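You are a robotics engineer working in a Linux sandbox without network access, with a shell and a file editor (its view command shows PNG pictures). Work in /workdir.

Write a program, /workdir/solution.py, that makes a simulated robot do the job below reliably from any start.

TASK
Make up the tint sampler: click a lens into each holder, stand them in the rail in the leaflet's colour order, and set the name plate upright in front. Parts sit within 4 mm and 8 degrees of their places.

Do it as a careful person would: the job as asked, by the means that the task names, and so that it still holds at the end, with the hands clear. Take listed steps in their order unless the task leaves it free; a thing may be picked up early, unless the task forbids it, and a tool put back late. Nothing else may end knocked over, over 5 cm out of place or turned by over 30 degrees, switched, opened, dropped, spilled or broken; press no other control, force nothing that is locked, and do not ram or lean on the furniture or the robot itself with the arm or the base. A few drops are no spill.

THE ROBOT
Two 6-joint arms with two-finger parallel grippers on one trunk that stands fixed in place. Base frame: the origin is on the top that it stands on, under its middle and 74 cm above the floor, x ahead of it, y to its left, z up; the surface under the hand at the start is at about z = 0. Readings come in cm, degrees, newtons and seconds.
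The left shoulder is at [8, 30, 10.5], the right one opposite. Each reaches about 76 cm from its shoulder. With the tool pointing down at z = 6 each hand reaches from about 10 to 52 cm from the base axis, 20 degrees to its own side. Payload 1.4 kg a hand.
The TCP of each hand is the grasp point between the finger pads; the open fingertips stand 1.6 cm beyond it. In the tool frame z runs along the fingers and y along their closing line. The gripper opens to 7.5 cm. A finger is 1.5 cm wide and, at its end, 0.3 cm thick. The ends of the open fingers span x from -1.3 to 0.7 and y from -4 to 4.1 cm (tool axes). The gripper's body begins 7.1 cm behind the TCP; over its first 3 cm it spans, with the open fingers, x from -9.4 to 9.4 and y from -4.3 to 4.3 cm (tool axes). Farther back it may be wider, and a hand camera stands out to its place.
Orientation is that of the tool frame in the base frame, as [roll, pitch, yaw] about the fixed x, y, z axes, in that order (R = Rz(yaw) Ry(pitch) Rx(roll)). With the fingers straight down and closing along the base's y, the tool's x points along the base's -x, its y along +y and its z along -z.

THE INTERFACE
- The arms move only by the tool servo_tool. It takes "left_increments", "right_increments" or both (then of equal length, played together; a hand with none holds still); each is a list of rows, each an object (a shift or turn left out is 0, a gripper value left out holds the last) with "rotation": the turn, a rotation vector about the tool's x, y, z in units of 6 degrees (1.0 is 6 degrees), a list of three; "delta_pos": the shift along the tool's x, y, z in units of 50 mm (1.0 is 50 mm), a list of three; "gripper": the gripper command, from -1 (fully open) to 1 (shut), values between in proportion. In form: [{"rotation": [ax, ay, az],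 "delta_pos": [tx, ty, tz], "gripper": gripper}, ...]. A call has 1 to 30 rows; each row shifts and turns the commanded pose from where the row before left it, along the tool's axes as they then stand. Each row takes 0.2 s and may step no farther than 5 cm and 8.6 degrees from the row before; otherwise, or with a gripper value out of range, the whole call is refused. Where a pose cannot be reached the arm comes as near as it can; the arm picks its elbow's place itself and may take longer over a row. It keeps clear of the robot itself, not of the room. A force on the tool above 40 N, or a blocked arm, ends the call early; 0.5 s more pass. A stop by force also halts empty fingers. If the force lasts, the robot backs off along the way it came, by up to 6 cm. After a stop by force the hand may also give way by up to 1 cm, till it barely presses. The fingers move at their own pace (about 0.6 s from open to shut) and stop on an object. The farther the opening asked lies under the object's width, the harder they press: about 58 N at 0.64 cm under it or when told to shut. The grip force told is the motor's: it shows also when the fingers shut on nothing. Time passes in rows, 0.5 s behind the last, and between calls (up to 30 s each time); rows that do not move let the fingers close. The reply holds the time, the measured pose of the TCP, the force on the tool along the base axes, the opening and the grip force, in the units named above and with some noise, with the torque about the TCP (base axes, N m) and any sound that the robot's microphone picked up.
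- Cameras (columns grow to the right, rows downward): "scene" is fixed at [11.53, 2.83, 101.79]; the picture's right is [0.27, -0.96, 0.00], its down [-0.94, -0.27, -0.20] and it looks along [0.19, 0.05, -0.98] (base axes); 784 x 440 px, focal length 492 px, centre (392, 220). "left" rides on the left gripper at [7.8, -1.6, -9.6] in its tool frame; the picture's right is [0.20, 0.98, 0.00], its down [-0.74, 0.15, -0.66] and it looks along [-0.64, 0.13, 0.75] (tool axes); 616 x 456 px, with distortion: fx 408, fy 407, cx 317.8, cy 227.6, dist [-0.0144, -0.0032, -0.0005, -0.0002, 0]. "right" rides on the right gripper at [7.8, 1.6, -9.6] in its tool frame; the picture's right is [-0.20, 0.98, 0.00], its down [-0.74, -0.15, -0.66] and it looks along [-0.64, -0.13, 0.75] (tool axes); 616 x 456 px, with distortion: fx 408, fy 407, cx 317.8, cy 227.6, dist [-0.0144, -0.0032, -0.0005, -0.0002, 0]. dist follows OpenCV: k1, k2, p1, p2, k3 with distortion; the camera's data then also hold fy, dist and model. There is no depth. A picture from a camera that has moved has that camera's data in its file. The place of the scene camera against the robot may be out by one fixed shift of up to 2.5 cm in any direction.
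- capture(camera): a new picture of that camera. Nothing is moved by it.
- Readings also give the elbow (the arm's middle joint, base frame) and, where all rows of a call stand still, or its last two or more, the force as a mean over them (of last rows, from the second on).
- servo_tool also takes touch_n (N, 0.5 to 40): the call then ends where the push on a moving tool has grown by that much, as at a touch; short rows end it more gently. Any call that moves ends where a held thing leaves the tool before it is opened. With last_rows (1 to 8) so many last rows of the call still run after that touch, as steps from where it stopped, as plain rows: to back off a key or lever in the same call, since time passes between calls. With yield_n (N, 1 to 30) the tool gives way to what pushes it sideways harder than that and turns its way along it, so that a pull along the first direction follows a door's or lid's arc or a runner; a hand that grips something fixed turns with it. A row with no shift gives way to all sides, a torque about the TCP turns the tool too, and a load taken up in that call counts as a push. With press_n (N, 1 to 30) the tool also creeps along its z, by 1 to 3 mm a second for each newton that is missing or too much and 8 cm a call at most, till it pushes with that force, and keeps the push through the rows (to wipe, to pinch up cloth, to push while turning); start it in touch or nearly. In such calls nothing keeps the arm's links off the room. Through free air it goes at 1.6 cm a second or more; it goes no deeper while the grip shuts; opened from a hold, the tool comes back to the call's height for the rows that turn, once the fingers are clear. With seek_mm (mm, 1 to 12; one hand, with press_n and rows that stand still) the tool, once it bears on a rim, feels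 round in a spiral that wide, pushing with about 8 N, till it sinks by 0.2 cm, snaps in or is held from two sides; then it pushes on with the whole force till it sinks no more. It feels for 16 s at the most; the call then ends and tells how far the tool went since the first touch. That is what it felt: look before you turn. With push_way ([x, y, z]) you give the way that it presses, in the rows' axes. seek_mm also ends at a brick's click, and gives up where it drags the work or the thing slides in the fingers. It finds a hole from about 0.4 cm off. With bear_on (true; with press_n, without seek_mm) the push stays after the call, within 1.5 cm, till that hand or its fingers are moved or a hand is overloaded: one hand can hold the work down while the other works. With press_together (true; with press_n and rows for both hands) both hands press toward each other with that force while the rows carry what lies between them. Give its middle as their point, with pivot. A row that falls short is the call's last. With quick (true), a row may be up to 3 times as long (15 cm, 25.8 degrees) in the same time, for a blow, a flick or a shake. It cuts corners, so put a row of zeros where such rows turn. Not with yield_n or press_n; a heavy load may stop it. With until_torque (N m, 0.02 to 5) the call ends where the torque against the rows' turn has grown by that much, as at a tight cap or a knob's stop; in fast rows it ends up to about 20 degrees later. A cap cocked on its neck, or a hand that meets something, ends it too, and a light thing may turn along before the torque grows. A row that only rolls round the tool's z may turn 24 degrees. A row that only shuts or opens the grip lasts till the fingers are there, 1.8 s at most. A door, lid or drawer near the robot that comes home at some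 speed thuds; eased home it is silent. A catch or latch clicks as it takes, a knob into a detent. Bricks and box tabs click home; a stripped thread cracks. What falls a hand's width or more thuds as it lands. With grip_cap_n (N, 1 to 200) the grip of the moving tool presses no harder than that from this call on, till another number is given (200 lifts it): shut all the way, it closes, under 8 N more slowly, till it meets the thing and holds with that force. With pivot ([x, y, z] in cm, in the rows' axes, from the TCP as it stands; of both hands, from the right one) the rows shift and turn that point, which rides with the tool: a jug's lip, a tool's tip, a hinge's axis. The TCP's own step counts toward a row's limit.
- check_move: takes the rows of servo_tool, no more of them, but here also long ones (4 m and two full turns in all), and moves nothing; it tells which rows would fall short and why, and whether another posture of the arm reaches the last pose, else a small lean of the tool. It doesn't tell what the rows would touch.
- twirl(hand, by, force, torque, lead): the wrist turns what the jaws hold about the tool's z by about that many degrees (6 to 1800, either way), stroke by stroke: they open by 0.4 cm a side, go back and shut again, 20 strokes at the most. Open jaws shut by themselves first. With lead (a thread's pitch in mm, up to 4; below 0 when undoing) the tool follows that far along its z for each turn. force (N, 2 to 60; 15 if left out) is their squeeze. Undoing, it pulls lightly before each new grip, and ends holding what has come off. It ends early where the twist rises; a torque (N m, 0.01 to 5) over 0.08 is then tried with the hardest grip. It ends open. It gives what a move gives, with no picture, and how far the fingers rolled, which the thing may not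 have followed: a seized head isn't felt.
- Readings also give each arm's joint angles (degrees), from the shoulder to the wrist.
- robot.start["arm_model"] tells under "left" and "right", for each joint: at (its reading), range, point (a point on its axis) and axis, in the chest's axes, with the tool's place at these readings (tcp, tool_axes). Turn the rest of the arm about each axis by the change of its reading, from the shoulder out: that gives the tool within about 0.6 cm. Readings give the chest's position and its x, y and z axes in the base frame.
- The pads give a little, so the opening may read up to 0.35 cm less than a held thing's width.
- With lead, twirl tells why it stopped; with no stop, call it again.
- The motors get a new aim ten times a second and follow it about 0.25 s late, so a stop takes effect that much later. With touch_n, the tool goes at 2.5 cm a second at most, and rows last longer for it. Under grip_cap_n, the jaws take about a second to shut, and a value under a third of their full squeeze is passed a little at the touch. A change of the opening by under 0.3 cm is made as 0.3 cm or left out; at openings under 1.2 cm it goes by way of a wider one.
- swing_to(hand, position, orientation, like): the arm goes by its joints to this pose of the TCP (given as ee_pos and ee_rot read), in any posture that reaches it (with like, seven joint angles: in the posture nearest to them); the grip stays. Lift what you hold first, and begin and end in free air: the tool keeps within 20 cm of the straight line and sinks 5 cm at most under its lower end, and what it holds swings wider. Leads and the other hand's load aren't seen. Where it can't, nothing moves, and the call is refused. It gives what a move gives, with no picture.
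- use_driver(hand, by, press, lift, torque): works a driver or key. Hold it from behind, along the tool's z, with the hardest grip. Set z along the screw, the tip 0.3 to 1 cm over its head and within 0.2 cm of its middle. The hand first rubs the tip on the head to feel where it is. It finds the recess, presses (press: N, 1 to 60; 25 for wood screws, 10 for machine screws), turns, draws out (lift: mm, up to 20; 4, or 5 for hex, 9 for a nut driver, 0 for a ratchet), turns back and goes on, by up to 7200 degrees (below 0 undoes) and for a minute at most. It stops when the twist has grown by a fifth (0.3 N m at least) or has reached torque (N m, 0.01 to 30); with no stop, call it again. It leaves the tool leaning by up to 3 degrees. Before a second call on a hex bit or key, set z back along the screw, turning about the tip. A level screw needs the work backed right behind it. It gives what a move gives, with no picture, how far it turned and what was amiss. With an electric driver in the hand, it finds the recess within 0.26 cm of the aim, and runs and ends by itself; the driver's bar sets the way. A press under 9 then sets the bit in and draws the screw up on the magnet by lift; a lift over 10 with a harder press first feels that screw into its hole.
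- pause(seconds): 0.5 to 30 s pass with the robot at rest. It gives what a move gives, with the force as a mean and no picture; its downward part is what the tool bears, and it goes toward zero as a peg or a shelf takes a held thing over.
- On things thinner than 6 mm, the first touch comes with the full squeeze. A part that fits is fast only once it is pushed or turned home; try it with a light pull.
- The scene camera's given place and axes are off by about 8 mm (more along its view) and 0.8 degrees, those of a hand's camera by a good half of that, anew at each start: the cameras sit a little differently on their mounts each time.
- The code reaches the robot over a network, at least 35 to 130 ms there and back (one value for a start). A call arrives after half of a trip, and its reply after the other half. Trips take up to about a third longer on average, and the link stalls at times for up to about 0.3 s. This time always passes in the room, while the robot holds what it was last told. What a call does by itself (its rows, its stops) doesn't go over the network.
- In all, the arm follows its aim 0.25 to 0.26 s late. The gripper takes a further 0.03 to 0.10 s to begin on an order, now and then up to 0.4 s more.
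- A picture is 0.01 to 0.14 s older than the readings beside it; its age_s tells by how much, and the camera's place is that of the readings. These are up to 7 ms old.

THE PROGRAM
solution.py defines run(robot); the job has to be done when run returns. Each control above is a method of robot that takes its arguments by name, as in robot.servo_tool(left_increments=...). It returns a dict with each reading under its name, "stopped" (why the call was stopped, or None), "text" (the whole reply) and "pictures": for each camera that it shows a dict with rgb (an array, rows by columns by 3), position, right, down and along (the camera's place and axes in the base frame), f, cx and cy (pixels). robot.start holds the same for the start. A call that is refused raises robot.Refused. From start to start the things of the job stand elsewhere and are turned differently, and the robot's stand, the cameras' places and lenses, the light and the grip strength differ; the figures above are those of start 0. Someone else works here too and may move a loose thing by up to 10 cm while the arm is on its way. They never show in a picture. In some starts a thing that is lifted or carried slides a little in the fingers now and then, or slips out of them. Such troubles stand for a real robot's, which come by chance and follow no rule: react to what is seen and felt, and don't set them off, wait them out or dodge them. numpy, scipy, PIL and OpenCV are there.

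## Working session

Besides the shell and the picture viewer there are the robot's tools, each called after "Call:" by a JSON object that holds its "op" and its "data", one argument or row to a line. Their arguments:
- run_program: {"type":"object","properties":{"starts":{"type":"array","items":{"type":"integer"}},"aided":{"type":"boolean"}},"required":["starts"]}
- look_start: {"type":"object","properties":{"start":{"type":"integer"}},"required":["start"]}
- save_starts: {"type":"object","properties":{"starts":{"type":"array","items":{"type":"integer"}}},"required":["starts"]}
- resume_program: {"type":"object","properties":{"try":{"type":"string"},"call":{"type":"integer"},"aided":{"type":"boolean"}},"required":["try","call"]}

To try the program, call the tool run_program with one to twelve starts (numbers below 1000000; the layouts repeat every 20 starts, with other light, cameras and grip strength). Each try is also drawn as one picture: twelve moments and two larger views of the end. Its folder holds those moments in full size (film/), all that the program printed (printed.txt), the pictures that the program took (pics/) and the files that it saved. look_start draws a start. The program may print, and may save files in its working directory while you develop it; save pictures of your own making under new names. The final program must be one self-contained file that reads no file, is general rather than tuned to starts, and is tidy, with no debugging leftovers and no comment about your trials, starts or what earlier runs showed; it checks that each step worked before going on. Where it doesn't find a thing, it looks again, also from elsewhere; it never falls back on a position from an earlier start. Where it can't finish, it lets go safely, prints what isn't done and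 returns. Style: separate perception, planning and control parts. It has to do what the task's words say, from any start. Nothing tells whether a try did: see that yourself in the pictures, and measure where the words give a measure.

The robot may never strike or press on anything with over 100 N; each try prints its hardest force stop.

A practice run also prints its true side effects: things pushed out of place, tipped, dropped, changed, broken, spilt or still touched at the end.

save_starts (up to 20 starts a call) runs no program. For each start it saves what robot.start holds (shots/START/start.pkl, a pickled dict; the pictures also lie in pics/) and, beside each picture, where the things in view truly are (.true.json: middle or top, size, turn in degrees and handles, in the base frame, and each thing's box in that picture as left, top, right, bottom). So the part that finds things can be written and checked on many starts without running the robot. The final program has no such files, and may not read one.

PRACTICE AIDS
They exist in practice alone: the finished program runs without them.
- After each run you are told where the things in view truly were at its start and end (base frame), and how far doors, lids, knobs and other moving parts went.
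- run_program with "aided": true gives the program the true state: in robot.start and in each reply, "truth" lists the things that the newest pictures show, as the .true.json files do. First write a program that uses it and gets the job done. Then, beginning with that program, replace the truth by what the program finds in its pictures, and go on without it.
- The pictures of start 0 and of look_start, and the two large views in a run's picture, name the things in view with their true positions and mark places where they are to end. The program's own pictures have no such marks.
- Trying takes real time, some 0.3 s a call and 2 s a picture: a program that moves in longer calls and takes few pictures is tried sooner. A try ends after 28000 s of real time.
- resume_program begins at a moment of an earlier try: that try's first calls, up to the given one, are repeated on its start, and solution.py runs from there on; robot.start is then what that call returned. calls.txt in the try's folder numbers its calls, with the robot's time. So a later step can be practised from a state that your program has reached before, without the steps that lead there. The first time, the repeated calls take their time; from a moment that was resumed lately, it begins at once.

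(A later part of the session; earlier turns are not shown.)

```bash
cd /workdir/dev && cat p4_find.py p3_view.py
```

```text
# ======================================================================================
# Perception: finding things
# ======================================================================================

CHART_CELL = 0.2
CHART_AREA = ((-34.0, 12.0), (-50.0, 50.0))
FIRM_HOLD = (0.03, 0.02, 0.015, 0.3, 0.2, 0.3)
LOOSE_HOLD = (0.4, 0.02, 0.4, 0.5, 6.0, 0.5)
LYING_SLACK = (0.1, 0.1, 0.0, 0.0, 0.0, 1.0)
STAND_SLACK = (0.05, 0.05, 0.0, 0.0, 0.0, 0.1)
SEATED = np.array([0.3, 0.3, 0.3, 5.0, 5.0, 5.0])
DEEPER_ON_BOARD = 1.4
SAME_TINT = 0.45


class Sighting:
    """A picture, and the true pose of the camera that took it."""

    def __init__(self, view, camera):
        self.view, self.camera = view, camera

    def read(self, image, points):
        """An image's values where these points are seen; NaN where they are not."""
        pixels = self.view.project(carry(inverse(self.camera), points))
        values = self.view.sample(image, pixels)
        values[~self.view.shows(pixels)] = np.nan
        return values


def level_grid(xs, ys, z):
    return np.stack(np.meshgrid(xs, ys, [z], indexing='ij'), -1)[:, :, 0]


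def rough_stand_pose(sightings):
    """Where a pale board with a wooden stand on it, on a wooden table, matches the pictures best."""
    grid = level_grid(np.arange(0.0, 75.0), np.arange(-75.0, 75.0), BOARD_TOP + 0.5)
    neutral = np.zeros(grid.shape[:2])
    for sighting in sightings:
        colour = sighting.read(cv2.GaussianBlur(sighting.view.smooth, (0, 0), 3), grid) + 5
        near = np.linalg.norm(grid - sighting.camera[:3, 3], axis=-1) < 45
        neutral += near * np.nan_to_num(np.clip((colour[..., 2] / colour[..., 0] - 0.68) / 0.15, -1, 1))
    offsets = level_grid(np.arange(-45.0, 46.0), np.arange(-55.0, 56.0), 0.0)
    best = (-np.inf, None)
    for yaw in range(-24, 25, 3):
        x, y = np.moveaxis(offsets @ turn(Z * yaw), -1, 0)[:2]
        on_board = (np.abs(x + STAND_BEHIND_BOARD_MIDDLE) < BOARD_HALF[0]) & (np.abs(y) < BOARD_HALF[1])
        at_stand = (x > -BASE_HALF[0]) & (np.abs(y) < BASE_HALF[1])
        may_be_leaflet = x > BOARD_HALF[0] - STAND_BEHIND_BOARD_MIDDLE + 3
        weight = 1.0 * (on_board & ~at_stand) + 0.5 * may_be_leaflet
        merit = cv2.filter2D(neutral, -1, weight, borderType=cv2.BORDER_CONSTANT)
        row, column = np.unravel_index(merit.argmax(), merit.shape)
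        best = max(best, (merit.max(), flat_pose(*grid[row, column, :2], 0.0, yaw)), key=lambda option: option[0])
    return best[1]


def likely_poses(sighting, shape, z, count):
    """The level poses at this height where the shape's probes show the most contrast, best first."""
    xs, ys = (np.arange(low, high, CHART_CELL) for low, high in CHART_AREA)
    grid = level_grid(xs, ys, z + shape.probes[0, 0, 2])
    chart = sighting.read(cv2.GaussianBlur(sighting.view.paleness, (0, 0), 1.5), grid)
    seen = np.isfinite(chart)
    if not seen.any():
        return []
    part = np.ix_(seen.any(1), seen.any(0))
    grid, chart = grid[part], chart[part]
    rim = int(np.abs(shape.probes).max() / CHART_CELL) + 8
    padded = np.pad(chart, rim, constant_values=np.nan)
    merit, best_yaw = np.zeros(chart.shape), np.zeros(chart.shape)
    for yaw in shape.yaws:
        total = np.zeros(chart.shape, np.float32)
        for pair in np.round(shape.probes @ turn(Z * yaw).T / CHART_CELL).astype(int) + rim:
            dark, pale = (padded[i:i + chart.shape[0], j:j + chart.shape[1]] for i, j, _ in pair)
            rise = np.clip(pale - dark, -0.5, 0.5)
            np.add(total, rise, out=total, where=np.isfinite(rise))
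        best_yaw[total > merit] = yaw
        merit = np.maximum(merit, total)
    merit = cv2.GaussianBlur(merit, (0, 0), 1.0) / len(shape.probes)
    peaks = np.argwhere((merit == ndimage.maximum_filter(merit, 15)) & (merit > 0.12))
    peaks = sorted(map(tuple, peaks), key=lambda peak: -merit[peak])[:count]
    return [flat_pose(*grid[peak][:2], z, best_yaw[peak]) for peak in peaks]


class Thing(Body):
    """A loose thing.  Its kind tells how many there are, and at which heights they may lie."""

    def __init__(self, shape, frame):
        super().__init__(shape, frame, LYING_SLACK)
        self.tints = []
        self.slot = None
        self.placed = False
        self.lost = False
        self.troubles = 0

    @property
    def tint(self):
        return np.median(self.tints, axis=0)

    def share_in(self, sighting):
        """How much of the thing lies in the free part of a picture."""
        return np.isfinite(sighting.read(sighting.view.paleness, carry(self.frame, self.shape.probes[:, 0]))).mean()

    def stands_out(self, sighting):
        dark, pale = sighting.read(sighting.view.paleness, carry(self.frame, self.shape.probes)).T
        return np.sum(pale - dark > 0.08) > 0.75 * np.isfinite(pale - dark).sum()

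    def is_confirmed(self):
        """Whether the latest look showed it where it is believed to be."""
        return not self.lost and self.seen >= 15 and self.support >= 0.6

    def found_as(self, body, slack):
        self.frame, self.seen, self.support = body.frame, body.seen, body.support
        self.slack = np.array(slack)
        self.lost = self.placed = False

    def middle(self):
        return carry(self.frame, self.shape.probes[:, 0].mean(0))


class Lens(Thing):
    name, count, bare = 'lens', SLOTS, LensShape()
    heights = (PEDESTAL_TOP + LENS_THICKNESS / 2, BOARD_TOP + LENS_THICKNESS / 2)
    sure_support = 0.85


class Holder(Thing):
    name, count, bare, filled = 'holder', SLOTS, HolderShape(False), HolderShape(True)
    heights = (BOARD_TOP,)
    sure_support = 0.82
    slack_in_slot = (0.15, 0.05, 0.1, 0.0, 1.5, 1.0)
    lens, clicked = None, False


class Plate(Thing):
    name, count, bare = 'name plate', 1, PlateShape()
    heights = (BOARD_TOP,)
    sure_support = 0.75
    slack_in_slot = (0.1, 0.05, 0.1, 1.5, 1.0, 1.0)


def things_in(sighting, kind, shape, known):
    """The things of a kind and shape that a picture shows clearly, other than the known bodies."""
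    found = []
    reach = (1.2, 1.4, 0, 0, 0, 6) if kind is Plate else (0.6, 0.6, 0, 0, 0, 6)
    for z in kind.heights:
        for frame in likely_poses(sighting, shape, z, kind.count + 2):
            thing = kind(shape, frame)
            if thing.share_in(sighting) < 0.8 or any(is_same_place(thing, other) for other in known):
                continue
            thing.frame = nudged(frame, coarse_nudge(sighting.view, sighting.camera, thing, reach, known))
            for reaches in ((6, 4, 3), (2,)):
                fit_bodies(sighting.view, sighting.camera, None, [thing], reaches, known)
            if thing.seen >= 25 and thing.support > kind.sure_support and thing.stands_out(sighting):
                found.append(thing)
    distinct = []
    for thing in sorted(found, key=lambda thing: -thing.support):
        if not any(is_same_place(thing, other) for other in distinct):
            distinct.append(thing)
    return distinct


def is_same_place(thing, other):
    comparable = type(thing) is type(other) or (isinstance(thing, Lens) and isinstance(other, Holder))
    return comparable and np.linalg.norm((thing.frame - other.frame)[:2, 3]) < 3.0


def fit_landmarks(view, camera, bodies):
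    """The camera's pose that fits these bodies best, from a rough one."""
    certainty = np.diag(np.array([2.0, 2.0, 1.5, 4.0, 4.0, 4.0]) ** -2.0)
    fits = []
    for shift in (np.zeros(3), X, -X, Y, -Y):
        start = shifted(camera, 1.5 * shift)
        start = nudged(start, coarse_shift(view, start, bodies, 60, rolls=(-4, -2, 0, 2, 4)))
        fitted, information = fit_bodies(view, camera, certainty, bodies, (20, 14, 12, 9, 6, 4, 3, 2), start=start)
        seen = sum(body.seen for body in bodies)
        fits.append((sum(body.seen * body.support for body in bodies) / max(seen, 1), seen, fitted, information))
    return max(fits, key=lambda fit: fit[0])


def fit_camera(view, expected, covariance, bodies, hiders):
    """The camera's pose by the known bodies, and the information about it; None if they do not fit the picture."""
    fits = []
    for search, rolls, reaches in ((0, (), (8, 5, 3, 2)), (20, (-1, 0, 1), (8, 5, 3, 2)),
                                   (60, (-4, -2, 0, 2, 4), (14, 12, 9, 6, 4, 3, 2))):
        trials = [Body(body.shape, body.frame, body.slack) for body in bodies]
        start = nudged(expected, coarse_shift(view, expected, trials, search, hiders, rolls)) if search else None
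        certainty = np.linalg.inv((9 + search) * covariance)
        camera, information = fit_bodies(view, expected, certainty, trials, reaches, hiders, start)
        seen = np.array([body.seen for body in trials])
        fitting = seen * [body.support for body in trials]
        gone = np.argmax((seen - fitting) * [body.slack.any() and body.support < 0.4 for body in trials])
        kept = (np.arange(len(trials)) != gone) | (gone == 0)
        support = fitting.sum() / max(1, seen.sum())
        if fitting[kept].sum() > max(12, 0.65 * seen[kept].sum()):
            fits.append((support - 0.02 * np.sqrt(search / 2), camera, information))
            if support > 0.8:
                break
    return max(fits, key=lambda fit: fit[0])[1:] if fits else None


def tint_of(sighting, thing):
    """How much red, green and blue a lens, loose or in a holder, takes out of the board's white."""
    radii = (1.5, 1.65, 1.8) if isinstance(thing, Lens) else (0.4, 0.8, 1.2)
    height = 0.0 if isinstance(thing, Lens) else RING_LEDGE
    inside, around = (sighting.read(sighting.view.smooth, carry(thing.frame, points)) for points in (
        np.concatenate([circle(radius, 16)[0] + Z * height for radius in radii]), circle(4.0, 48)[0]))
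    around = around[np.isfinite(around[:, 0])]
    palest = around[around.min(1) >= np.percentile(around.min(1), 60)]
    tint = np.log(np.median(palest, axis=0) + 5) - np.log(np.nanmedian(inside, axis=0) + 5)
    return tint if thing.frame[2, 3] > PEDESTAL_TOP else tint / DEEPER_ON_BOARD


def tint_distance(first, second):
    """How unlike two tints are; the hue counts for more than the depth."""
    difference = first - second
    return np.linalg.norm(difference - 0.6 * difference.mean(-1, keepdims=True), axis=-1)


def tint_mismatch(known, seen):
    """How far a tint is from a known one, which may look a little deeper or paler."""
    depth = np.clip(seen @ known / max(known @ known, 1e-6), 0.75, 1.3)
    return np.linalg.norm(seen - depth * known)


def shows_lens(tint, lens):
    return tint_mismatch(lens.tint, tint) < min(SAME_TINT, np.linalg.norm(tint))


def fit_load(view, mount, load):
    """How a held thing sits in the fingers: as it did, unless the picture shows that it has slid."""
    fits = []
    for slack, search in ((FIRM_HOLD, None), (LOOSE_HOLD, None), (LOOSE_HOLD, (1.0, 0, 0.8, 0, 15, 0))):
        trial = Body(load.shape, load.frame, slack)
        if search:
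            trial.frame = nudged(load.frame, coarse_nudge(view, mount, trial, search))
        for reaches in ((8, 5, 3), (2,)) if slack is LOOSE_HOLD else ((3, 2),):
            fit_bodies(view, mount, None, [trial], reaches)
        fits.append((trial.support - 0.08 * len(fits), trial))
        if trial.support > 0.85:
            break
    return max(fits, key=lambda fit: fit[0])[1]


# ======================================================================================
# Perception: what is known about the bench
# ======================================================================================

class Bench:
    """The stand, the loose things and their props, kept up to date by every look."""

    def __init__(self):
        self.board = Body(BoardShape(), np.eye(4))
        self.stand = Body(StandShape(), np.eye(4), STAND_SLACK)
        self.things = []
        self.props = []
        self.held = None

    def all(self, kind):
        return [thing for thing in self.things if isinstance(thing, kind)]

    def resting(self):
        return [thing for thing in self.things if thing is not self.held and not thing.lost]

    def bodies(self):
        return [self.stand] + self.resting() + self.props

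    def obstacles(self):
        """All that the arms keep clear of.  A lost thing may be standing in its slot."""
        goals = [(thing, self.goal_of(thing)) for thing in self.things if thing.lost]
        return self.bodies() + [Body(thing.shape, goal) for thing, goal in goals if goal is not None]

    def missing(self, kind):
        """How many things of a kind have not been seen yet."""
        inside_holders = sum(holder.lens is not None for holder in self.all(Holder)) if kind is Lens else 0
        return kind.count - len(self.all(kind)) - inside_holders

    def goal_of(self, thing):
        """Where a thing has to end, or None while it is not ready for that."""
        if isinstance(thing, Plate):
            return self.stand.frame @ PLATE_PLACE
        is_ready = isinstance(thing, Holder) and thing.clicked
        return self.stand.frame @ slot_place(thing.lens.slot) if is_ready else None

    def is_home(self, thing):
        turns = (0, 180) if isinstance(thing, Plate) else (0,)
        return thing.placed and not thing.lost and any(
            (np.abs(step_between(self.goal_of(thing) @ flat_pose(0, 0, 0, yaw), thing.frame)) < SEATED).all()
            for yaw in turns)

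    def fill(self, holder, lens):
        self.things.remove(lens)
        lens.lost = False
        holder.lens, holder.shape, holder.tints = lens, Holder.filled, [lens.tint]

    def empty(self, holder):
        holder.lens.lost = True
        self.things.append(holder.lens)
        holder.lens, holder.shape, holder.tints, holder.clicked = None, Holder.bare, [np.zeros(3)], False

    def first_look(self, arm):
        """Tie an arm's estimate to the stand.  False if the picture does not show the stand clearly."""
        landmarks = [self.board, Body(self.stand.shape, self.stand.frame)]
        support, seen, camera, information = fit_landmarks(arm.view(), arm.true.camera(), landmarks)
        spread = np.sqrt(np.diag(np.linalg.inv(information + 1e-4 * np.eye(6))))
        if support < 0.78 or seen < 120 or spread[:3].max() > 0.25:
            return False
        arm.true.correct(camera, information)
        return True

    def look(self, arm):
        """Take a picture, learn from it where the arm and the things are, and note what has gone."""
        view = arm.view()
        if arm.load is not None:
            self.watch_load(arm, view)
        things = self.resting()
        loose = [self.stand] + things
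        fit = fit_camera(view, arm.true.camera(), arm.true.camera_covariance(), [self.board] + loose, self.props)
        if fit is None:
            return None
        arm.true.correct(*fit)
        sighting = Sighting(view, arm.true.camera())
        frames = [body.frame for body in loose]
        fit_bodies(view, sighting.camera, None, loose, (6, 3, 2), self.props)
        if self.stand.seen < 60 or self.stand.support < 0.6:
< truncated lines 326-368 >
..., sighting, thing):
        """Take in a holder or plate if it stands in its slot."""
        trial = Body(thing.shape, self.goal_of(thing), 3 * np.array(thing.slack_in_slot))
        fit_bodies(sighting.view, sighting.camera, None, [trial], (12, 8, 5, 3, 2), self.bodies())
        if trial.seen >= 40 and trial.support > 0.7:
            thing.found_as(trial, thing.slack_in_slot)
            thing.placed = True

    def recognise(self, found):
        """Give a lost thing the place of this one, if it looks the same."""
        def unlikeness(thing):
            return tint_mismatch(thing.tint, found.tint) if thing.tints else 0.0

        lost = [thing for thing in self.all(type(found)) if thing.lost and unlikeness(thing) < SAME_TINT]
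        if lost:
            thing = min(lost, key=lambda thing: 30 * unlikeness(thing) + np.linalg.norm(thing.middle() - found.middle()))
            thing.found_as(found, LYING_SLACK)
        return bool(lost)

    def admit(self, thing):
        """Take in a new thing, and the prop that it comes on."""
        self.things.append(thing)
        foot = thing.frame @ pose(place=Z * (BOARD_TOP - thing.frame[2, 3]))
        if isinstance(thing, Lens) and thing.frame[2, 3] > PEDESTAL_TOP:
            self.props.append(Body(PropShape(disc(PEDESTAL_RADIUS, 0.0, PEDESTAL_TOP - BOARD_TOP)), foot))
        if isinstance(thing, Plate):
            corners = box_corners(*np.outer(REST_HALF, (-1, 1)), (0.0, REST_HEIGHT))
            self.props.append(Body(PropShape(Solid(corners)), foot))


# ======================================================================================
# Perception: fitting shapes to pictures
# ======================================================================================

EDGE_NOISE_PX = 1.0
EDGE_SPACING_PX = 4.0
LEAST_EDGE_STRENGTH = 3.0
MOUNT_SPREAD = np.array([0.8, 0.8, 1.4, 0.6, 0.6, 0.6])


def stated_camera_pose(picture):
    axes = np.array([picture['right'], picture['down'], picture['along']]).T
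    return pose(Rotation.from_matrix(axes).as_matrix(), picture['position'])


class View:
    """One picture of a hand camera."""

    def __init__(self, picture):
        self.rgb = np.asarray(picture['rgb'])
        self.height, self.width = self.rgb.shape[:2]
        self.focal = np.array([picture['f'], picture.get('fy', picture['f'])], float)
        self.centre = np.array([picture['cx'], picture['cy']], float)
        self.distortion = np.array(picture.get('dist', np.zeros(5)), float)
        self.smooth = cv2.GaussianBlur(self.rgb.astype(np.float32), (0, 0), 0.6)
        self.paleness = np.log(self.smooth.min(2) + 15.0)
        self.blocked = np.zeros((self.height, self.width), np.uint8)

    def project(self, points):
        """Pixels of points given in the camera's frame; far outside the picture for points beside it."""
        depth = points[..., 2]
        x, y = (points[..., i] / np.maximum(depth, 1e-3) for i in (0, 1))
        square = np.minimum(x * x + y * y, 2.0)
        k1, k2, p1, p2, k3 = self.distortion
        scale = 1 + square * (k1 + square * (k2 + square * k3))
        xc, yc = np.clip(x, -1.5, 1.5), np.clip(y, -1.5, 1.5)
        bent = np.stack([x * scale + 2 * p1 * xc * yc + p2 * (square + 2 * xc * xc),
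                         y * scale + 2 * p2 * xc * yc + p1 * (square + 2 * yc * yc)], -1)
        return np.where(depth[..., None] > 0.5, np.clip(bent, -20, 20), -20.0) * self.focal + self.centre

    def shows(self, pixels, margin=3):
        column, row = np.round(pixels[..., 0]).astype(int), np.round(pixels[..., 1]).astype(int)
        inside = (column >= margin) & (row >= margin) & (column < self.width - margin) & (row < self.height - margin)
        return inside & (self.blocked[np.where(inside, row, 0), np.where(inside, column, 0)] == 0)

    def block(self, points, margin=4):
        """Hide the convex hull of points in the camera's frame."""
        hull = cv2.convexHull(np.round(self.project(points)).astype(np.int32))
        cv2.fillConvexPoly(self.blocked, hull, 1)
        cv2.polylines(self.blocked, [hull], True, 1, 2 * margin)

    @staticmethod
    def sample(image, pixels):
        grid = np.asarray(pixels, np.float32).reshape(len(pixels), -1, 2)
        values = cv2.remap(image, grid[..., 0], grid[..., 1], cv2.INTER_LINEAR, borderMode=cv2.BORDER_REPLICATE)
        return values.reshape(np.shape(pixels)[:-1] + image.shape[2:])

    def pixels_and_normals(self, points, ways):
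        pixels = self.project(points)
        along = unit(self.project(points + 0.01 * ways) - pixels)
        return pixels, np.c_[-along[:, 1], along[:, 0]]

    def find_edges(self, pixels, normals, contrast, reach):
        """How far along each normal the likeliest edge lies, and its strength."""
        steps = np.arange(-reach - 1, reach + 1.01, 0.5)
        line = pixels[:, None] + steps[None, :, None] * normals[:, None]
        sideways = np.c_[normals[:, 1], -normals[:, 0]][:, None]
        profile = np.mean([self.sample(self.smooth, line + side * sideways) for side in (-1.2, 0, 1.2)], axis=0)
        slope = np.sqrt(((profile[:, 2:] - profile[:, :-2]) ** 2).mean(2))
        palest = profile.min(2)
        slope[(palest[:, 2:] - palest[:, :-2]) * contrast[:, None] < 0] = 0
        middle = slope[:, 1:-1]
        is_peak = (middle >= slope[:, 2:]) & (middle >= slope[:, :-2])
        nearness = np.exp(-0.5 * (steps[2:-2] / (0.7 * reach)) ** 2)
        merit = is_peak * np.minimum(middle, 16 + 0.2 * middle) * nearness
        best, each = merit.argmax(1), np.arange(len(pixels))
        before, peak, after = slope[each, best], slope[each, best + 1], slope[each, best + 2]
        offset = steps[best + 2] + 0.25 * (before - after) / np.minimum(before - 2 * peak + after, -1e-6)
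        found = merit.max(1) > 0
        return np.where(found, offset, 0.0), np.where(found, peak, 0.0)


class Body:
    """A shape at a pose.  Its slack tells how far it may be off along and about its own axes."""

    def __init__(self, shape, frame, slack=(0, 0, 0, 0, 0, 0)):
        self.shape = shape
        self.frame = frame
        self.slack = np.array(slack, float)
        self.seen = 0
        self.support = 0.0


def visible_edges(view, camera, body, bodies):
    """The edge points of a body, in its own frame, that the camera should see."""
    to_body = inverse(body.frame) @ camera
    points, ways, contrast = body.shape.edges(to_body[:3, 3])
    pixels = view.project(carry(inverse(to_body), points))
    travelled = np.cumsum(np.minimum(np.linalg.norm(np.diff(pixels, axis=0, prepend=-99), axis=1), EDGE_SPACING_PX))
    seen = view.shows(pixels) & (np.diff(travelled // EDGE_SPACING_PX, prepend=-1) > 0)
    points, ways, contrast = points[seen], ways[seen], contrast[seen]
    seen = np.ones(len(points), bool)
    for other in bodies:
        if other is not body and len(points):
            to_other = inverse(other.frame)
            eye, there = carry(to_other, camera[:3, 3]), carry(to_other @ body.frame, points)
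            for solid in other.shape.solids:
                seen &= ~solid.hides(eye, there, 0.08)
    return points[seen], ways[seen], contrast[seen]


def outline_merits(view, points, ways, contrast, moved, blur):
    """How well an outline, given in the camera's frame, lies on the picture in each of its moved places."""
    paleness = cv2.GaussianBlur(view.paleness, (0, 0), 0.7 * blur)
    across = 1.2 * blur * view.pixels_and_normals(points, ways)[1]
    pixels = view.project(moved)
    rise = view.sample(paleness, pixels + across) - view.sample(paleness, pixels - across)
    return (np.clip(np.where(contrast != 0, rise, np.abs(rise) / 2), -0.2, 0.45) * view.shows(pixels)).sum(1)


def coarse_shift(view, camera, bodies, reach, hiders=(), rolls=(0.0,)):
    """The turn of the camera, up to reach pixels, that lays the bodies' outlines best on the picture."""
    lines = []
    for body in bodies:
        points, ways, contrast = visible_edges(view, camera, body, list(bodies) + list(hiders))
        to_camera = inverse(camera) @ body.frame
        known = contrast != 0
        lines.append((carry(to_camera, points[known]), ways[known] @ to_camera[:3, :3].T, contrast[known]))
    points, ways, contrast = joined(lines)
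    if len(points) < 8:
        return np.zeros(6)
    step = max(1.5, reach / 14)
    grid = np.arange(-reach, reach + 0.1, step) / view.focal[0]
    turns = np.array(list(itertools.product(grid, grid, np.radians(rolls))))
    moved = np.einsum('pi,kij->kpj', points, Rotation.from_rotvec(turns).as_matrix())
    merit = outline_merits(view, points, ways, contrast, moved, step)
    merit *= 1 - 0.15 * (turns[:, :2] ** 2).sum(1) / grid[-1] ** 2
    return np.r_[0, 0, 0, np.degrees(turns[merit.argmax()])]


def coarse_nudge(view, camera, body, reach, hiders=()):
    """The nudge of a body, up to reach along and about its axes, that lays its outline best on the picture."""
    points, ways, contrast = visible_edges(view, camera, body, hiders)
    if len(points) < 8:
        return np.zeros(6)
    steps = np.array(list(itertools.product(*[np.linspace(-r, r, 13 if r else 1) for r in reach])))
    to_camera = inverse(camera) @ body.frame
    rotations = Rotation.from_rotvec(steps[:, 3:], degrees=True).as_matrix()
    moved = carry(to_camera, np.einsum('kij,pj->kpi', rotations, points) + steps[:, None, :3])
    merit = outline_merits(view, carry(to_camera, points), ways @ to_camera[:3, :3].T, contrast, moved, 2.0)
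    return steps[merit.argmax()]


def fit_bodies(view, camera, certainty, bodies, reaches=(8, 5, 3, 2), hiders=(), start=None):
    """Move the camera and the bodies that have slack until the bodies' edges lie on the picture's.

    certainty is the information matrix of the camera's pose, or None for a camera that is known.
    Returns the camera's pose and the information that the picture gave about it.
    """
    loose = [np.flatnonzero(body.slack) for body in bodies]
    columns = np.cumsum([6] + [len(axes) for axes in loose])
    prior = np.diag(np.concatenate([np.zeros(6)] + [b.slack[axes] ** -2.0 for b, axes in zip(bodies, loose)]))
    prior[:6, :6] = 1e9 * np.eye(6) if certainty is None else certainty
    expected_camera, expected = camera, [body.frame for body in bodies]
    camera = camera if start is None else start
    gained = np.zeros_like(prior)
    for reach in reaches:
        matches = [match_edges(view, camera, body, list(bodies) + list(hiders), reach) for body in bodies]
        for _ in range(4):
            gained, pull = np.zeros_like(prior), np.zeros(len(prior))
            for i, (body, (points, targets, normals)) in enumerate(zip(bodies, matches)):
                misfit, by_camera, by_body = edge_misfit(view, camera, body, points, targets, normals)
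                weight = 1 / (1 + (misfit / (0.3 * reach)) ** 2) ** 2 / EDGE_NOISE_PX ** 2
                where = np.r_[0:6, columns[i]:columns[i + 1]]
                slope = np.c_[by_camera, by_body[:, loose[i]]]
                gained[np.ix_(where, where)] += slope.T @ (weight[:, None] * slope)
                pull[where] += slope.T @ (weight * misfit)
                body.support = np.sum(np.abs(misfit) < 1.0) / max(body.seen, 1)
            drift = np.concatenate([step_between(expected_camera, camera)] + [
                step_between(frame, body.frame)[axes] for frame, body, axes in zip(expected, bodies, loose)])
            change = -np.linalg.solve(gained + prior, pull + prior @ drift)
            camera = nudged(camera, change[:6])
            for i, body in enumerate(bodies):
                step = np.zeros(6)
                step[loose[i]] = change[columns[i]:columns[i + 1]]
                body.frame = nudged(body.frame, step)
    rest = (gained + prior)[6:, 6:]
    return camera, gained[:6, :6] - gained[:6, 6:] @ np.linalg.solve(rest, gained[6:, :6])


def match_edges(view, camera, body, bodies, reach):
    points, ways, contrast = visible_edges(view, camera, body, bodies)
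    body.seen = len(points)
    if not len(points):
        return points, np.zeros((0, 2)), np.zeros((0, 2))
    to_camera = inverse(camera) @ body.frame
    pixels, normals = view.pixels_and_normals(carry(to_camera, points), ways @ to_camera[:3, :3].T)
    offset, strength = view.find_edges(pixels, normals, contrast, reach)
    targets = pixels + offset[:, None] * normals
    found = (strength > LEAST_EDGE_STRENGTH) & view.shows(targets)
    return points[found], targets[found], normals[found]


def edge_misfit(view, camera, body, points, targets, normals):
    """Distances in pixels from the edges found, and their slopes by a nudge of the camera and of the body."""
    to_camera = inverse(camera) @ body.frame
    seen = carry(to_camera, points)
    misfit = ((view.project(seen) - targets) * normals).sum(1)
    scaled = normals * view.focal / seen[:, 2:]
    slope = np.c_[scaled, -(scaled * seen[:, :2]).sum(1) / seen[:, 2]]
    own_slope = slope @ to_camera[:3, :3]
    by_camera = -np.c_[slope, np.radians(np.cross(seen, slope))]
    return misfit, by_camera, np.c_[own_slope, np.radians(np.cross(points, own_slope))]


def block_fingers(view, mount, gap):
    fingers, to_camera = FingersShape(gap), inverse(mount)
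    for side in (1, -1):
        view.block(carry(to_camera, fingers.corners(side)[:5]))
        upper = np.r_[FINGER_OUTLINE[[0, 4, 5]], [[0.6, 0.0, -1.42]], FINGER_ROOT]
        view.block(carry(to_camera, fingers.corners(side, upper)))
    view.block(carry(to_camera, box_corners((-3.0, 1.5), (-4.3, 4.3), (-8.0, -7.0))))


def fit_mount(pictures, stated):
    """The camera's true pose on the tool, from pictures of the fingers at known openings, and how well it fits."""
    views = [View(dict(picture, rgb=np.dstack([np.max(picture['rgb'], 2)] * 3))) for picture, _ in pictures]
    fingers = [Body(FingersShape(gap), np.eye(4)) for _, gap in pictures]
    across = np.linspace(-1.8, 1.8, 23)
    shifts = np.array(list(itertools.product(across, across, np.linspace(-2.5, 2.5, 11))))
    merit = np.zeros(len(shifts))
    for view, body in zip(views, fingers):
        points, ways, contrast = (column[::3] for column in visible_edges(view, stated, body, []))
        points = carry(inverse(stated), points)
        merit += outline_merits(view, points, ways @ stated[:3, :3], contrast, points - shifts[:, None], 4.0)

    def misfits(step):
        edges = [edge_misfit(view, nudged(stated, step), body, *match)[0]
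                 for view, body, match in zip(views, fingers, matches)]
        return np.concatenate(edges + [step / MOUNT_SPREAD])

    step = np.r_[shifts[merit.argmax()], 0, 0, 0]
    for reach in (9, 6, 4, 3, 2, 2):
        matches = [match_edges(view, nudged(stated, step), body, [], reach) for view, body in zip(views, fingers)]
        step = least_squares(misfits, step, loss='cauchy', f_scale=0.3 * reach).x
    return nudged(stated, step), np.sum(np.abs(misfits(step)[:-6]) < 1) / sum(body.seen for body in fingers)
```

```bash
cd /workdir/dev && cat p2_shapes.py p35_model.py
```

```text
# ======================================================================================
# Shapes of the things
# ======================================================================================

BOARD_HALF = (14.5, 40.0)
BOARD_FACE_HALF = (14.32, 39.83)
BOARD_TOP = 0.9
PEDESTAL_TOP = 2.1
PEDESTAL_RADIUS = 1.3

LENS_RADIUS = 2.09
LENS_THICKNESS = 0.4
LENS_RIM = 0.29

RING_RADIUS = 2.64
RING_HOLE = 1.87
RING_MOUTH = 2.28
RING_LEDGE = 0.476
HOLDER_THICKNESS = 0.8
HANDLE_HALF_WIDTH = 0.696
HANDLE_END = 7.98
HANDLE_FOOT = 0.02
HANDLE_TOP = 0.745
TAPER = (0.205, 0.126, 0.06)
RING_BEVEL = 0.092
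FOOT_BEVEL = 0.052
GLANCING = 0.15

PLATE_HALF_LENGTH = 6.0
PLATE_HALF_THICKNESS = 0.15
PLATE_HEIGHT = 3.4
STRIPE = (3.05, 3.37)
STRIPE_HALF_LENGTH = 5.956
REST_HALF = (6.59, 0.8)
REST_HEIGHT = 0.99

# The stand's frame lies on the table under its middle, x away from the robot and y along the rail.
# All places are given in that frame as it is at the start.
SLOTS = 7
STAND_BEHIND_BOARD_MIDDLE = 7.5
BASE_HALF = (4.95, 20.97)
BASE_TOP = 2.5
BASE_BEVEL = 0.08
BASE_FOOT = 0.05
RAIL_HALF_LENGTH = 20.31
RAIL_FRONT = -1.9
SLOT_PITCH = 5.8
SLOT_HALF_WIDTH = 0.735
SLOT_CHAMFER = 0.38
SLOT_FLOOR = 2.08
FRONT_WALL_END = 3.28
BACK_WALL_END = 5.08
BACK_WALL_FACE = 2.79
BACK_WALL_REAR = 1.97
FRONT_WALL_FACE = 3.63
FRONT_WALL_OUTSIDE = 4.24
PLATE_SLOT_X = -4.0
PLATE_BOX_HALF = (0.71, 6.71)
PLATE_MOUTH_HALF = (0.35, 6.22)
PLATE_BOX_TOP = 3.49

# The slots lean back by 45 degrees: SLOT_UP runs up a slot, SLOT_OUT out of its back wall.
SLOT_UP = unit([1.0, 0.0, 1.0])
SLOT_OUT = unit([-1.0, 0.0, 1.0])

# A finger's outline in the tool frame, y counted outward from half the opening.
FINGER_OUTLINE = np.array([[-4.21, 0.10, -3.0], [-0.65, -0.04, 1.24], [0.59, -0.02, 1.46],
                           [0.73, 0.21, 1.40], [0.81, 0.65, -1.42], [0.87, 1.46, -3.5]])
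PAD_OUTLINE = np.array([[0.81, 0, -1.42], [0.73, 0, 1.4], [0.6, 0, 1.48], [-0.65, 0, 1.26], [-4.21, 0, -3.0]])
FINGER_ROOT = np.array([[0.9, 2.75, -6.2], [0.9, 2.85, -9.0], [0.9, 0.2, -9.0], [-6.0, 0.2, -5.0]])


class Solid:
    """A convex body that hides what lies behind it."""

    def __init__(self, corners):
        self.corners = np.asarray(corners, float)
        self.planes = np.unique(ConvexHull(corners).equations.round(6), axis=0)

    def distance(self, points):
        """How far the nearest of the points keeps off, at the least; negative inside."""
        return (points @ self.planes[:, :3].T + self.planes[:, 3]).max(1).min()

    def hides(self, eye, points, grown=-0.03):
        at_eye = self.planes[:, :3] @ eye + self.planes[:, 3] - grown
        at_point = points @ self.planes[:, :3].T + self.planes[:, 3] - grown
        with np.errstate(divide='ignore', invalid='ignore'):
            crossing = at_eye / (at_eye - at_point)
        enters = np.where((at_eye > 0) & (at_point < 0), crossing, 0.0).max(1)
        leaves = np.where((at_eye < 0) & (at_point > 0), crossing, 1.0).min(1)
        return (enters < leaves) & ~((at_eye > 0) & (at_point > 0)).any(1)


class Outlined(Solid):
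    """A convex body that also knows its edges."""

    def __init__(self, corners, spacing):
        super().__init__(corners)
        corners, lines = self.corners, []
        touching = np.abs(corners @ self.planes[:, :3].T + self.planes[:, 3]) < 1e-4
        for first, second in itertools.combinations(range(len(corners)), 2):
            faces = self.planes[touching[first] & touching[second]]
            if len(faces) == 2:
                points, ways = sample_line(corners[first], corners[second], spacing, 0.04)
                left_first = np.cross(faces[0, :3], faces[1, :3]) @ ways[0] > 0
                lines.append((points, ways, np.tile(faces if left_first else faces[::-1], (len(points), 1, 1))))
        self.points, self.ways, self.faces = joined(lines)

    def facing(self, eye):
        """How squarely the eye sees the two faces beside each edge point, as a cosine."""
        return (self.faces[..., :3] * unit(eye - self.points)[:, None]).sum(2)

    def outline(self, eye, glancing=0.0):
        """The edges against the background, with the body on their left.

        A glossy face that is seen at a glancing angle mirrors the background, and counts as such.
        """
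        left, right = (self.facing(eye) > glancing).T
        return self.points[left != right], (self.ways * np.where(left, 1, -1)[:, None])[left != right]

    def creases(self, eye):
        """The edges between two faces that are both well in view."""
        in_view = self.facing(eye).min(1) > 0.05
        return self.points[in_view], self.ways[in_view]


def box_corners(xs, ys, zs):
    return np.array(list(itertools.product(xs, ys, zs)), float)


def circle(radius, count):
    angle = (np.arange(count) + 0.5) * 2 * np.pi / count
    radial = np.c_[np.cos(angle), np.sin(angle), np.zeros(count)]
    return radius * radial, np.cross(Z, radial)


def polygon(corners, spacing, margin=0.0, closed=True):
    corners = [np.asarray(corner, float) for corner in corners]
    ends = zip(corners, corners[1:] + corners[:1]) if closed else zip(corners, corners[1:])
    return joined([sample_line(start, end, spacing, margin) for start, end in ends])


def rectangle(half, z, spacing, margin=0.0, x=0.0):
    signs = ((1, -1), (1, 1), (-1, 1), (-1, -1))
    return polygon([(x + i * half[0], j * half[1], z) for i, j in signs], spacing, margin)


def joined(parts):
    return tuple(np.concatenate(column) for column in zip(*parts))


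def with_contrast(lines, contrast):
    """Contrast 1: darker on the left of the line's direction, seen from above; 0: not known."""
    return lines[0], lines[1], np.full(len(lines[0]), float(contrast))


def wall_silhouette(lines, low, high, eye):
    """The outline of an upright wall: its foot where it faces the eye, else its top."""
    points, ways = lines
    facing = ((eye - points) * np.cross(ways, Z)).sum(1) > 0
    near, far = (low, high) if eye[2] > (low + high) / 2 else (high, low)
    return points + np.where(facing, near, far)[:, None] * Z, ways


def disc(radius, low, high):
    points = circle(radius, 16)[0]
    return Solid(np.r_[points + Z * low, points + Z * high])


def beside_line(xs, inner, outer, z):
    """Pairs of points to both sides of a stretch of the x axis."""
    return np.array([[(x, side * inner, z), (x, side * outer, z)] for x in xs for side in (1, -1)])


def around_circle(inner, outer, z):
    radial = circle(1.0, 16)[0]
    return np.stack([inner * radial, outer * radial], 1) + Z * z


# A loose thing's shape has solids, edges, and probes: pairs of points, the first on a dark or tinted
# part of it and the second on the pale board beside it.  Its yaws are those to try when searching.

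class LensShape:
    """Origin in the middle of the lens."""

    probes = around_circle(1.7, 2.6, 0.0)
    yaws = (0,)

    def __init__(self):
        self.rim = circle(LENS_RADIUS, 56)
        self.solids = [disc(LENS_RADIUS, -LENS_THICKNESS / 2, LENS_THICKNESS / 2)]

    def edges(self, eye):
        return with_contrast(wall_silhouette(self.rim, -LENS_RIM / 2, LENS_RIM / 2, eye), 1)


class HolderShape:
    """Origin under the middle of the ring, recess up, the handle along -x."""

    probes = np.r_[around_circle(2.3, 3.5, 0.4), beside_line(np.linspace(-7.4, -3.8, 6), 0.0, 1.5, 0.4)]
    yaws = range(0, 360, 6)

    def __init__(self, filled):
        self.filled = filled
        points, ways = circle(RING_RADIUS, 64)
        free = (points[:, 0] > 0) | (np.abs(points[:, 1]) > HANDLE_HALF_WIDTH + 0.15)
        self.outer = points[free], ways[free]
        points, ways = circle(RING_HOLE, 40)
        self.hole = points, -ways
        across, through = np.array([-1, 1]) * HANDLE_HALF_WIDTH, np.array([HANDLE_FOOT, HANDLE_TOP])
        tapered = np.array([1, -1])
        self.handle = Outlined(np.r_[box_corners((-RING_RADIUS, TAPER[0] - HANDLE_END), across, through),
                                     box_corners([-HANDLE_END], across + tapered * TAPER[1],
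                                                 through + tapered * TAPER[2])], 0.2)
        self.solids = [self.handle, disc(RING_RADIUS, 0.0, HOLDER_THICKNESS)]

    def edges(self, eye):
        points, ways = wall_silhouette(self.outer, FOOT_BEVEL, HOLDER_THICKNESS - RING_BEVEL, eye)
        seen = ~self.handle.hides(eye, points)
        parts = [(points[seen], ways[seen])]
        points, ways = self.handle.outline(eye, GLANCING)
        seen = (points[:, 0] < -RING_RADIUS - 0.3) & ~self.solids[1].hides(eye, points, 0.1)
        parts.append((points[seen], ways[seen]))
        if not self.filled:
            points, ways = wall_silhouette(self.hole, 0.0, RING_LEDGE, eye)
            seen = np.ones(len(points), bool)
            for height, radius in ((HOLDER_THICKNESS, RING_MOUTH - 0.1), (RING_LEDGE, RING_HOLE + 0.01)):
                share = (height - points[:, 2]) / (eye[2] - points[:, 2])
                seen &= np.linalg.norm((points + share[:, None] * (eye - points))[:, :2], axis=1) < radius
            parts.append((points[seen], ways[seen]))
        return with_contrast(joined(parts), 1)


class PlateShape:
    """Origin under the middle of the plate, x along it.  Both faces bear lettering and a dark stripe."""

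    probes = beside_line(np.linspace(-5.5, 5.5, 12), 0.3, 2.6, 1.7)
    yaws = range(-90, 90, 4)

    def __init__(self):
        length, thickness = np.array([-1, 1]) * PLATE_HALF_LENGTH, np.array([-1, 1]) * PLATE_HALF_THICKNESS
        self.solids = [Outlined(box_corners(length, thickness, (0, PLATE_HEIGHT)), 0.15)]

    def edges(self, eye):
        points, ways = self.solids[0].creases(eye)
        at_ends = np.abs(ways[:, 0]) < 0.5
        points, ways = joined([self.solids[0].outline(eye), (points[at_ends], ways[at_ends])])
        above_rest = points[:, 2] > REST_HEIGHT + 0.3
        parts = [with_contrast((points[above_rest], ways[above_rest]), 0)]
        side = np.sign(eye[1])
        if abs(eye[1]) > 0.08 * np.linalg.norm(eye):
            corners = [(side * x, side * PLATE_HALF_THICKNESS, z) for x, z in (
                (STRIPE_HALF_LENGTH, STRIPE[0]), (-STRIPE_HALF_LENGTH, STRIPE[0]),
                (-STRIPE_HALF_LENGTH, STRIPE[1]), (STRIPE_HALF_LENGTH, STRIPE[1]))]
            parts.append(with_contrast(polygon(corners, 0.3), 1))
        return joined(parts)


class PropShape:
    """Something fixed that is only in the way: a lens's pedestal, or the block that the plate comes in."""

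    def __init__(self, solid):
        self.solids = [solid]


def in_rail(up, out, y):
    return up * SLOT_UP + out * SLOT_OUT + y * Y


def slot_y(index):
    """Slots are counted from the left, as the robot faces the stand."""
    return ((SLOTS - 1) / 2 - index) * SLOT_PITCH


def slot_place(index):
    """The pose of a holder that is home in its slot."""
    return pose(np.c_[SLOT_UP, Y, SLOT_OUT], in_rail(SLOT_FLOOR + HANDLE_END, BACK_WALL_FACE, slot_y(index)))


PLATE_PLACE = flat_pose(PLATE_SLOT_X, 0.0, BASE_TOP, 90.0)


class BoardShape:
    """The pale board that everything stands on."""

    solids = ()

    def __init__(self):
        points, ways = rectangle(BOARD_FACE_HALF, BOARD_TOP, 1.0, 0.5, -STAND_BEHIND_BOARD_MIDDLE)
        self.border = with_contrast((points, -ways), 1)

    def edges(self, eye):
        return self.border


class StandShape:
    """The base, the rail with its slots, and the slot for the plate."""

    def __init__(self):
        end = RAIL_HALF_LENGTH
        shoulder = np.array([RAIL_FRONT, 0, FRONT_WALL_OUTSIDE / SLOT_OUT[2] + RAIL_FRONT])
        front = [np.array([RAIL_FRONT, 0, BASE_TOP]), shoulder, in_rail(FRONT_WALL_END, FRONT_WALL_OUTSIDE, 0),
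                 in_rail(FRONT_WALL_END, FRONT_WALL_FACE + 0.2, 0)]
        back = [in_rail(BACK_WALL_END, BACK_WALL_FACE, 0), in_rail(BACK_WALL_END, BACK_WALL_REAR, 0)]
        back.append(np.array([back[1][0], 0, BASE_TOP]))
        feet = [np.array([x, 0, BASE_TOP]) for x in (front[3][0], -1.3)]
        self.solids = [Solid(box_corners((-BASE_HALF[0], BASE_HALF[0]), (-BASE_HALF[1], BASE_HALF[1]),
                                         (BOARD_TOP, BASE_TOP))),
                       Solid(box_corners(PLATE_SLOT_X + np.array([-1, 1]) * PLATE_BOX_HALF[0],
                                         (-PLATE_BOX_HALF[1], PLATE_BOX_HALF[1]), (BASE_TOP, PLATE_BOX_TOP))),
                       Solid([p + s * end * Y for p in front + feet[:1] for s in (-1, 1)]),
                       Solid([p + s * end * Y for p in back + feet[1:] for s in (-1, 1)])]
        lines = [sample_line(p - end * Y, p + end * Y, 0.8, 0.3) for p in front[:3] + back[:2]]
        for side in (-1, 1):
            lines.append(polygon([p + side * end * Y for p in front[:3]], 0.3, 0.15, closed=False))
            lines.append(polygon([p + side * end * Y for p in back], 0.3, 0.15, closed=False))
        borders = [end] + [slot_y(i) + s * SLOT_HALF_WIDTH for i in range(SLOTS) for s in (1, -1)] + [-end]
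        for left, right in zip(borders[::2], borders[1::2]):
            side = [(SLOT_FLOOR, left), (BACK_WALL_END - SLOT_CHAMFER, left), (BACK_WALL_END, left - SLOT_CHAMFER),
                    (BACK_WALL_END, right + SLOT_CHAMFER), (BACK_WALL_END - SLOT_CHAMFER, right), (SLOT_FLOOR, right)]
            self.solids.append(Solid([in_rail(up, out, y) for up, y in side
                                      for out in (BACK_WALL_FACE, FRONT_WALL_FACE)]))
            face = [in_rail(up, FRONT_WALL_FACE, y) for up, y in side]
            lines += [polygon(face[:3], 0.25, 0.08, closed=False), sample_line(face[2], face[3], 0.7, 0.2),
                      polygon(face[3:], 0.25, 0.08, closed=False)]
        lines += [rectangle(PLATE_BOX_HALF, PLATE_BOX_TOP, 0.4, 0.15, PLATE_SLOT_X),
                  rectangle(PLATE_MOUTH_HALF, PLATE_BOX_TOP, 0.4, 0.1, PLATE_SLOT_X)]
        self.fixed_lines = with_contrast(joined(lines), 0)
        self.base = rectangle(BASE_HALF, 0.0, 0.6, 0.3)

    def edges(self, eye):
        base = with_contrast(wall_silhouette(self.base, BOARD_TOP + BASE_FOOT, BASE_TOP - BASE_BEVEL, eye), 1)
        points, ways, contrast = joined([self.fixed_lines, base])
        seen = ~np.any([solid.hides(eye, points, -0.12 if i == 0 else -0.03) for i, solid in enumerate(self.solids)], axis=0)
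        return points[seen], ways[seen], contrast[seen]


class FingersShape:
    """Both fingers at one opening, in the tool frame."""

    def __init__(self, gap):
        self.gap = gap
        self.solids = []

    def corners(self, side, outline=FINGER_OUTLINE):
        return (outline + Y * self.gap / 2) * [1, side, 1]

    def edges(self, eye):
        parts = []
        for side in (1, -1):
            corners = self.corners(side)
            inner_face_seen = self.gap > 1.0 and side * eye[1] < self.gap / 2 - 0.7
            for i in range(0 if inner_face_seen else 2, len(corners) - 1):
                points, ways = sample_line(corners[i], corners[i + 1], 0.12 if i == 2 else 0.25, 0.06)
                parts.append((points, -side * ways))
        return with_contrast(joined(parts), 1)


def hand_points(gap):
    """Points on the fingers and on the underside of the gripper's body, in the tool frame."""
    outer_edge = [(-0.65, 0.25, 1.24), (-4.2, 1.3, -3.0)]
    finger = np.r_[polygon(np.r_[FINGER_ROOT[3:], FINGER_OUTLINE, FINGER_ROOT[:1]], 0.6, closed=False)[0],
                   polygon(outer_edge, 0.6, closed=False)[0], FINGER_OUTLINE[1:4], outer_edge[:1]] + Y * gap / 2
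    body = box_corners(np.linspace(-9.4, 9.4, 11), np.linspace(-4.3, 4.3, 5), [-7.1])
    return np.r_[finger, finger * [1, -1, 1], body]


# ======================================================================================
# Perception: where the arms truly are
# ======================================================================================

class Chain:
    """An arm's kinematics as its motors read them."""

    def __init__(self, start, side):
        model = start['arm_model'][side]
        chest = pose(np.array(start['chest axes']).T, start['chest position'])
        self.moving = [i for i, (low, high) in enumerate(model['range']) if high > low]
        self.home = np.array(model['at'])[self.moving]
        self.limits = np.array(model['range'])[self.moving]
        self.points = carry(chest, np.array(model['point'])[self.moving])
        self.axes = unit(np.array(model['axis'])[self.moving] @ chest[:3, :3].T)
        self.tool = chest @ pose(Rotation.from_matrix(np.array(model['tool_axes']).T).as_matrix(), model['tcp'])
        self.shoulder = self.points[0] * [1, 1, 0]

    def forward(self, joints):
        """The tool's pose, and each joint's axis and a point on it."""
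        link, axes, points = np.eye(4), [], []
        for point, axis, angle in zip(self.points, self.axes, joints - self.home):
            axes.append(link[:3, :3] @ axis)
            points.append(carry(link, point))
            rotation = turn(axis * angle)
            link = link @ pose(rotation, point - rotation @ point)
        return link @ self.tool, np.array(axes), np.array(points)

    def tool_and_slopes(self, joints):
        """The tool's pose, and its nudge for a degree of each joint."""
        tool, axes, points = self.forward(joints)
        return tool, nudges_by_turns(tool, axes, points)

    def weight_torques(self, joints):
        """Roughly what the arm's own weight asks of each joint, in N m."""
        tool, axes, points = self.forward(joints)
        masses = ((2, (points[1] + points[2]) / 2, 1.2), (3, (points[2] + points[3]) / 2, 1.0),
                  (4, points[4], 0.5), (6, carry(tool, (1.0, 0.0, -9.0)), 0.9))
        torques = np.zeros(6)
        for bearers, place, kg in masses:
            lever = place - points[:bearers]
            torques[:bearers] += 0.0981 * kg * (axes[:bearers, 1] * lever[:, 0] - axes[:bearers, 0] * lever[:, 1])
        return torques

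    def margin(self, joints):
        return float(np.minimum(joints - self.limits[:, 0], self.limits[:, 1] - joints).min())


def nudges_by_turns(frame, axes, points):
    """The nudge of a frame (one column each) for a turn of one degree about each axis."""
    shifts = np.radians(np.cross(axes, frame[:3, 3] - points))
    return np.r_[(shifts @ frame[:3, :3]).T, (axes @ frame[:3, :3]).T]


def passed_on(offset):
    """The matrix that turns a frame's nudge into that of a frame fixed to it at this offset."""
    slides = np.r_[offset[:3, :3].T, np.zeros((3, 3))]
    return np.c_[slides, nudges_by_turns(offset, np.eye(3), np.zeros((3, 3)))]


def solve_joints(tool_and_slopes, target, joints):
    """Joint angles that put the tool at the target, or None."""
    weights = np.array([1, 1, 1, 0.35, 0.35, 0.35])
    for _ in range(30):
        tool, slopes = tool_and_slopes(joints)
        error = step_between(tool, target) * weights
        if np.abs(error).max() < 0.002:
            return joints
        slopes = slopes * weights[:, None]
        change = np.linalg.solve(slopes.T @ slopes + 1e-4 * np.eye(6), slopes.T @ error)
        joints = joints + change * min(1.0, 25 / np.abs(change).max())
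    return None


class TrueArm:
    """A Kalman estimate, fed by the hand's camera, of how the arm differs from its readings."""

    OFFSET, SAG, BACKLASH, LOCAL, BASE, TOOL = (slice(i, i + 6) for i in range(0, 36, 6))
    LOCAL_SPREAD = np.array([0.06, 0.06, 0.06, 0.12, 0.12, 0.1])
    LOCAL_RANGE = 40.0
    PLAY = 0.17
    GIVE = np.array([0.0, 0.1, 0.05, 0.5, 0.5, 0.0])  # degrees a N m
    PICTURE_NOISE = np.array([0.015, 0.015, 0.02, 0.05, 0.05, 0.05])

    def __init__(self, chain, mount):
        self.chain = chain
        self.mount = mount
        self.joints = chain.home
        self.foot = pose(place=chain.shoulder)
        self.play = np.zeros(6)
        self.state = np.zeros(36)
        self.state[self.SAG] = self.GIVE
        self.state[self.BACKLASH] = (-0.16, -0.03, -0.01, -0.05, -0.08, -0.05)
        spread = np.r_[[1.5, 1.5, 2.0, 2.5, 2.5, 2.0], [0.01, 0.15, 0.2, 0.6, 0.6, 0.3], [0.04] * 6,
                       self.LOCAL_SPREAD, [1.2, 1.2, 1.0, 0.7, 1.0, 1.0], [0.15, 0.15, 0.15, 0.4, 0.4, 0.4]]
        self.covariance = np.diag(spread ** 2)
        self.correct(chain.tool @ mount, np.diag(np.array([1.0, 1.0, 0.8, 5.0, 5.0, 5.0]) ** -2.0))

    def refer_to(self, frame):
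        """From now on give all poses in this frame, whose place is known only roughly."""
        self.foot = inverse(frame) @ self.foot
        self.covariance[self.BASE, self.BASE] += np.diag([2.0, 2.0, 0.0, 0.0, 0.0, 3.0]) ** 2

    def follow(self, joints):
        """Take note that the motors have turned to these angles."""
        moved = joints - self.joints
        self.play = np.clip(self.play + moved / self.PLAY, -1, 1)
        self.joints = joints
        keep = np.ones(len(self.state))
        keep[self.LOCAL] = np.exp(-np.linalg.norm(moved) / self.LOCAL_RANGE)
        self.state *= keep
        self.covariance *= np.outer(keep, keep)
        self.covariance[self.LOCAL, self.LOCAL] += np.diag((1 - keep[self.LOCAL] ** 2) * self.LOCAL_SPREAD ** 2)

    def motor_angles(self, joints):
        """The motors' angles for these joint angles, once the gears' play is taken up."""
        way = np.clip((joints - self.joints) / 0.02 + self.play, -1, 1)
        return joints - self.state[self.BACKLASH] * (way - self.play)

    def tool_and_slopes(self, joints):
        state = self.state
        true_joints = (joints + state[self.OFFSET] + state[self.LOCAL] + state[self.BACKLASH] * self.play
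                       + state[self.SAG] * self.chain.weight_torques(joints))
        tool, slopes = self.chain.tool_and_slopes(true_joints)
        on_foot = shifted(tool, -self.chain.shoulder)
        return nudged(nudged(self.foot, state[self.BASE]) @ on_foot, state[self.TOOL]), slopes

    def tool(self):
        return self.tool_and_slopes(self.joints)[0]

    def camera(self):
        return self.tool() @ self.mount

    def camera_slopes(self):
        tool, by_joints = self.tool_and_slopes(self.joints)
        by_base = passed_on(inverse(self.foot) @ tool)
        return passed_on(self.mount) @ np.c_[by_joints, by_joints * self.chain.weight_torques(self.joints),
                                             by_joints * self.play, by_joints, by_base, np.eye(6)]

    def camera_covariance(self):
        slopes = self.camera_slopes()
        return slopes @ self.covariance @ slopes.T + np.diag(self.PICTURE_NOISE ** 2)

    def correct(self, camera, information):
        """Learn from a measured pose of the camera."""
        noise = np.linalg.inv(information + 1e-4 * np.eye(6)) + np.diag(self.PICTURE_NOISE ** 2)
        surprise = step_between(self.camera(), camera)
        self.covariance *= np.clip(surprise @ np.linalg.solve(self.camera_covariance() + noise, surprise) / 30, 1, 4)
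        before = self.state.copy()
        for _ in range(3):
            slopes = self.camera_slopes()
            gain = self.covariance @ slopes.T @ np.linalg.inv(slopes @ self.covariance @ slopes.T + noise)
            self.state = before + gain @ (step_between(self.camera(), camera) + slopes @ (self.state - before))
        rest = np.eye(len(before)) - gain @ slopes
        self.covariance = rest @ self.covariance @ rest.T + gain @ noise @ gain.T
```

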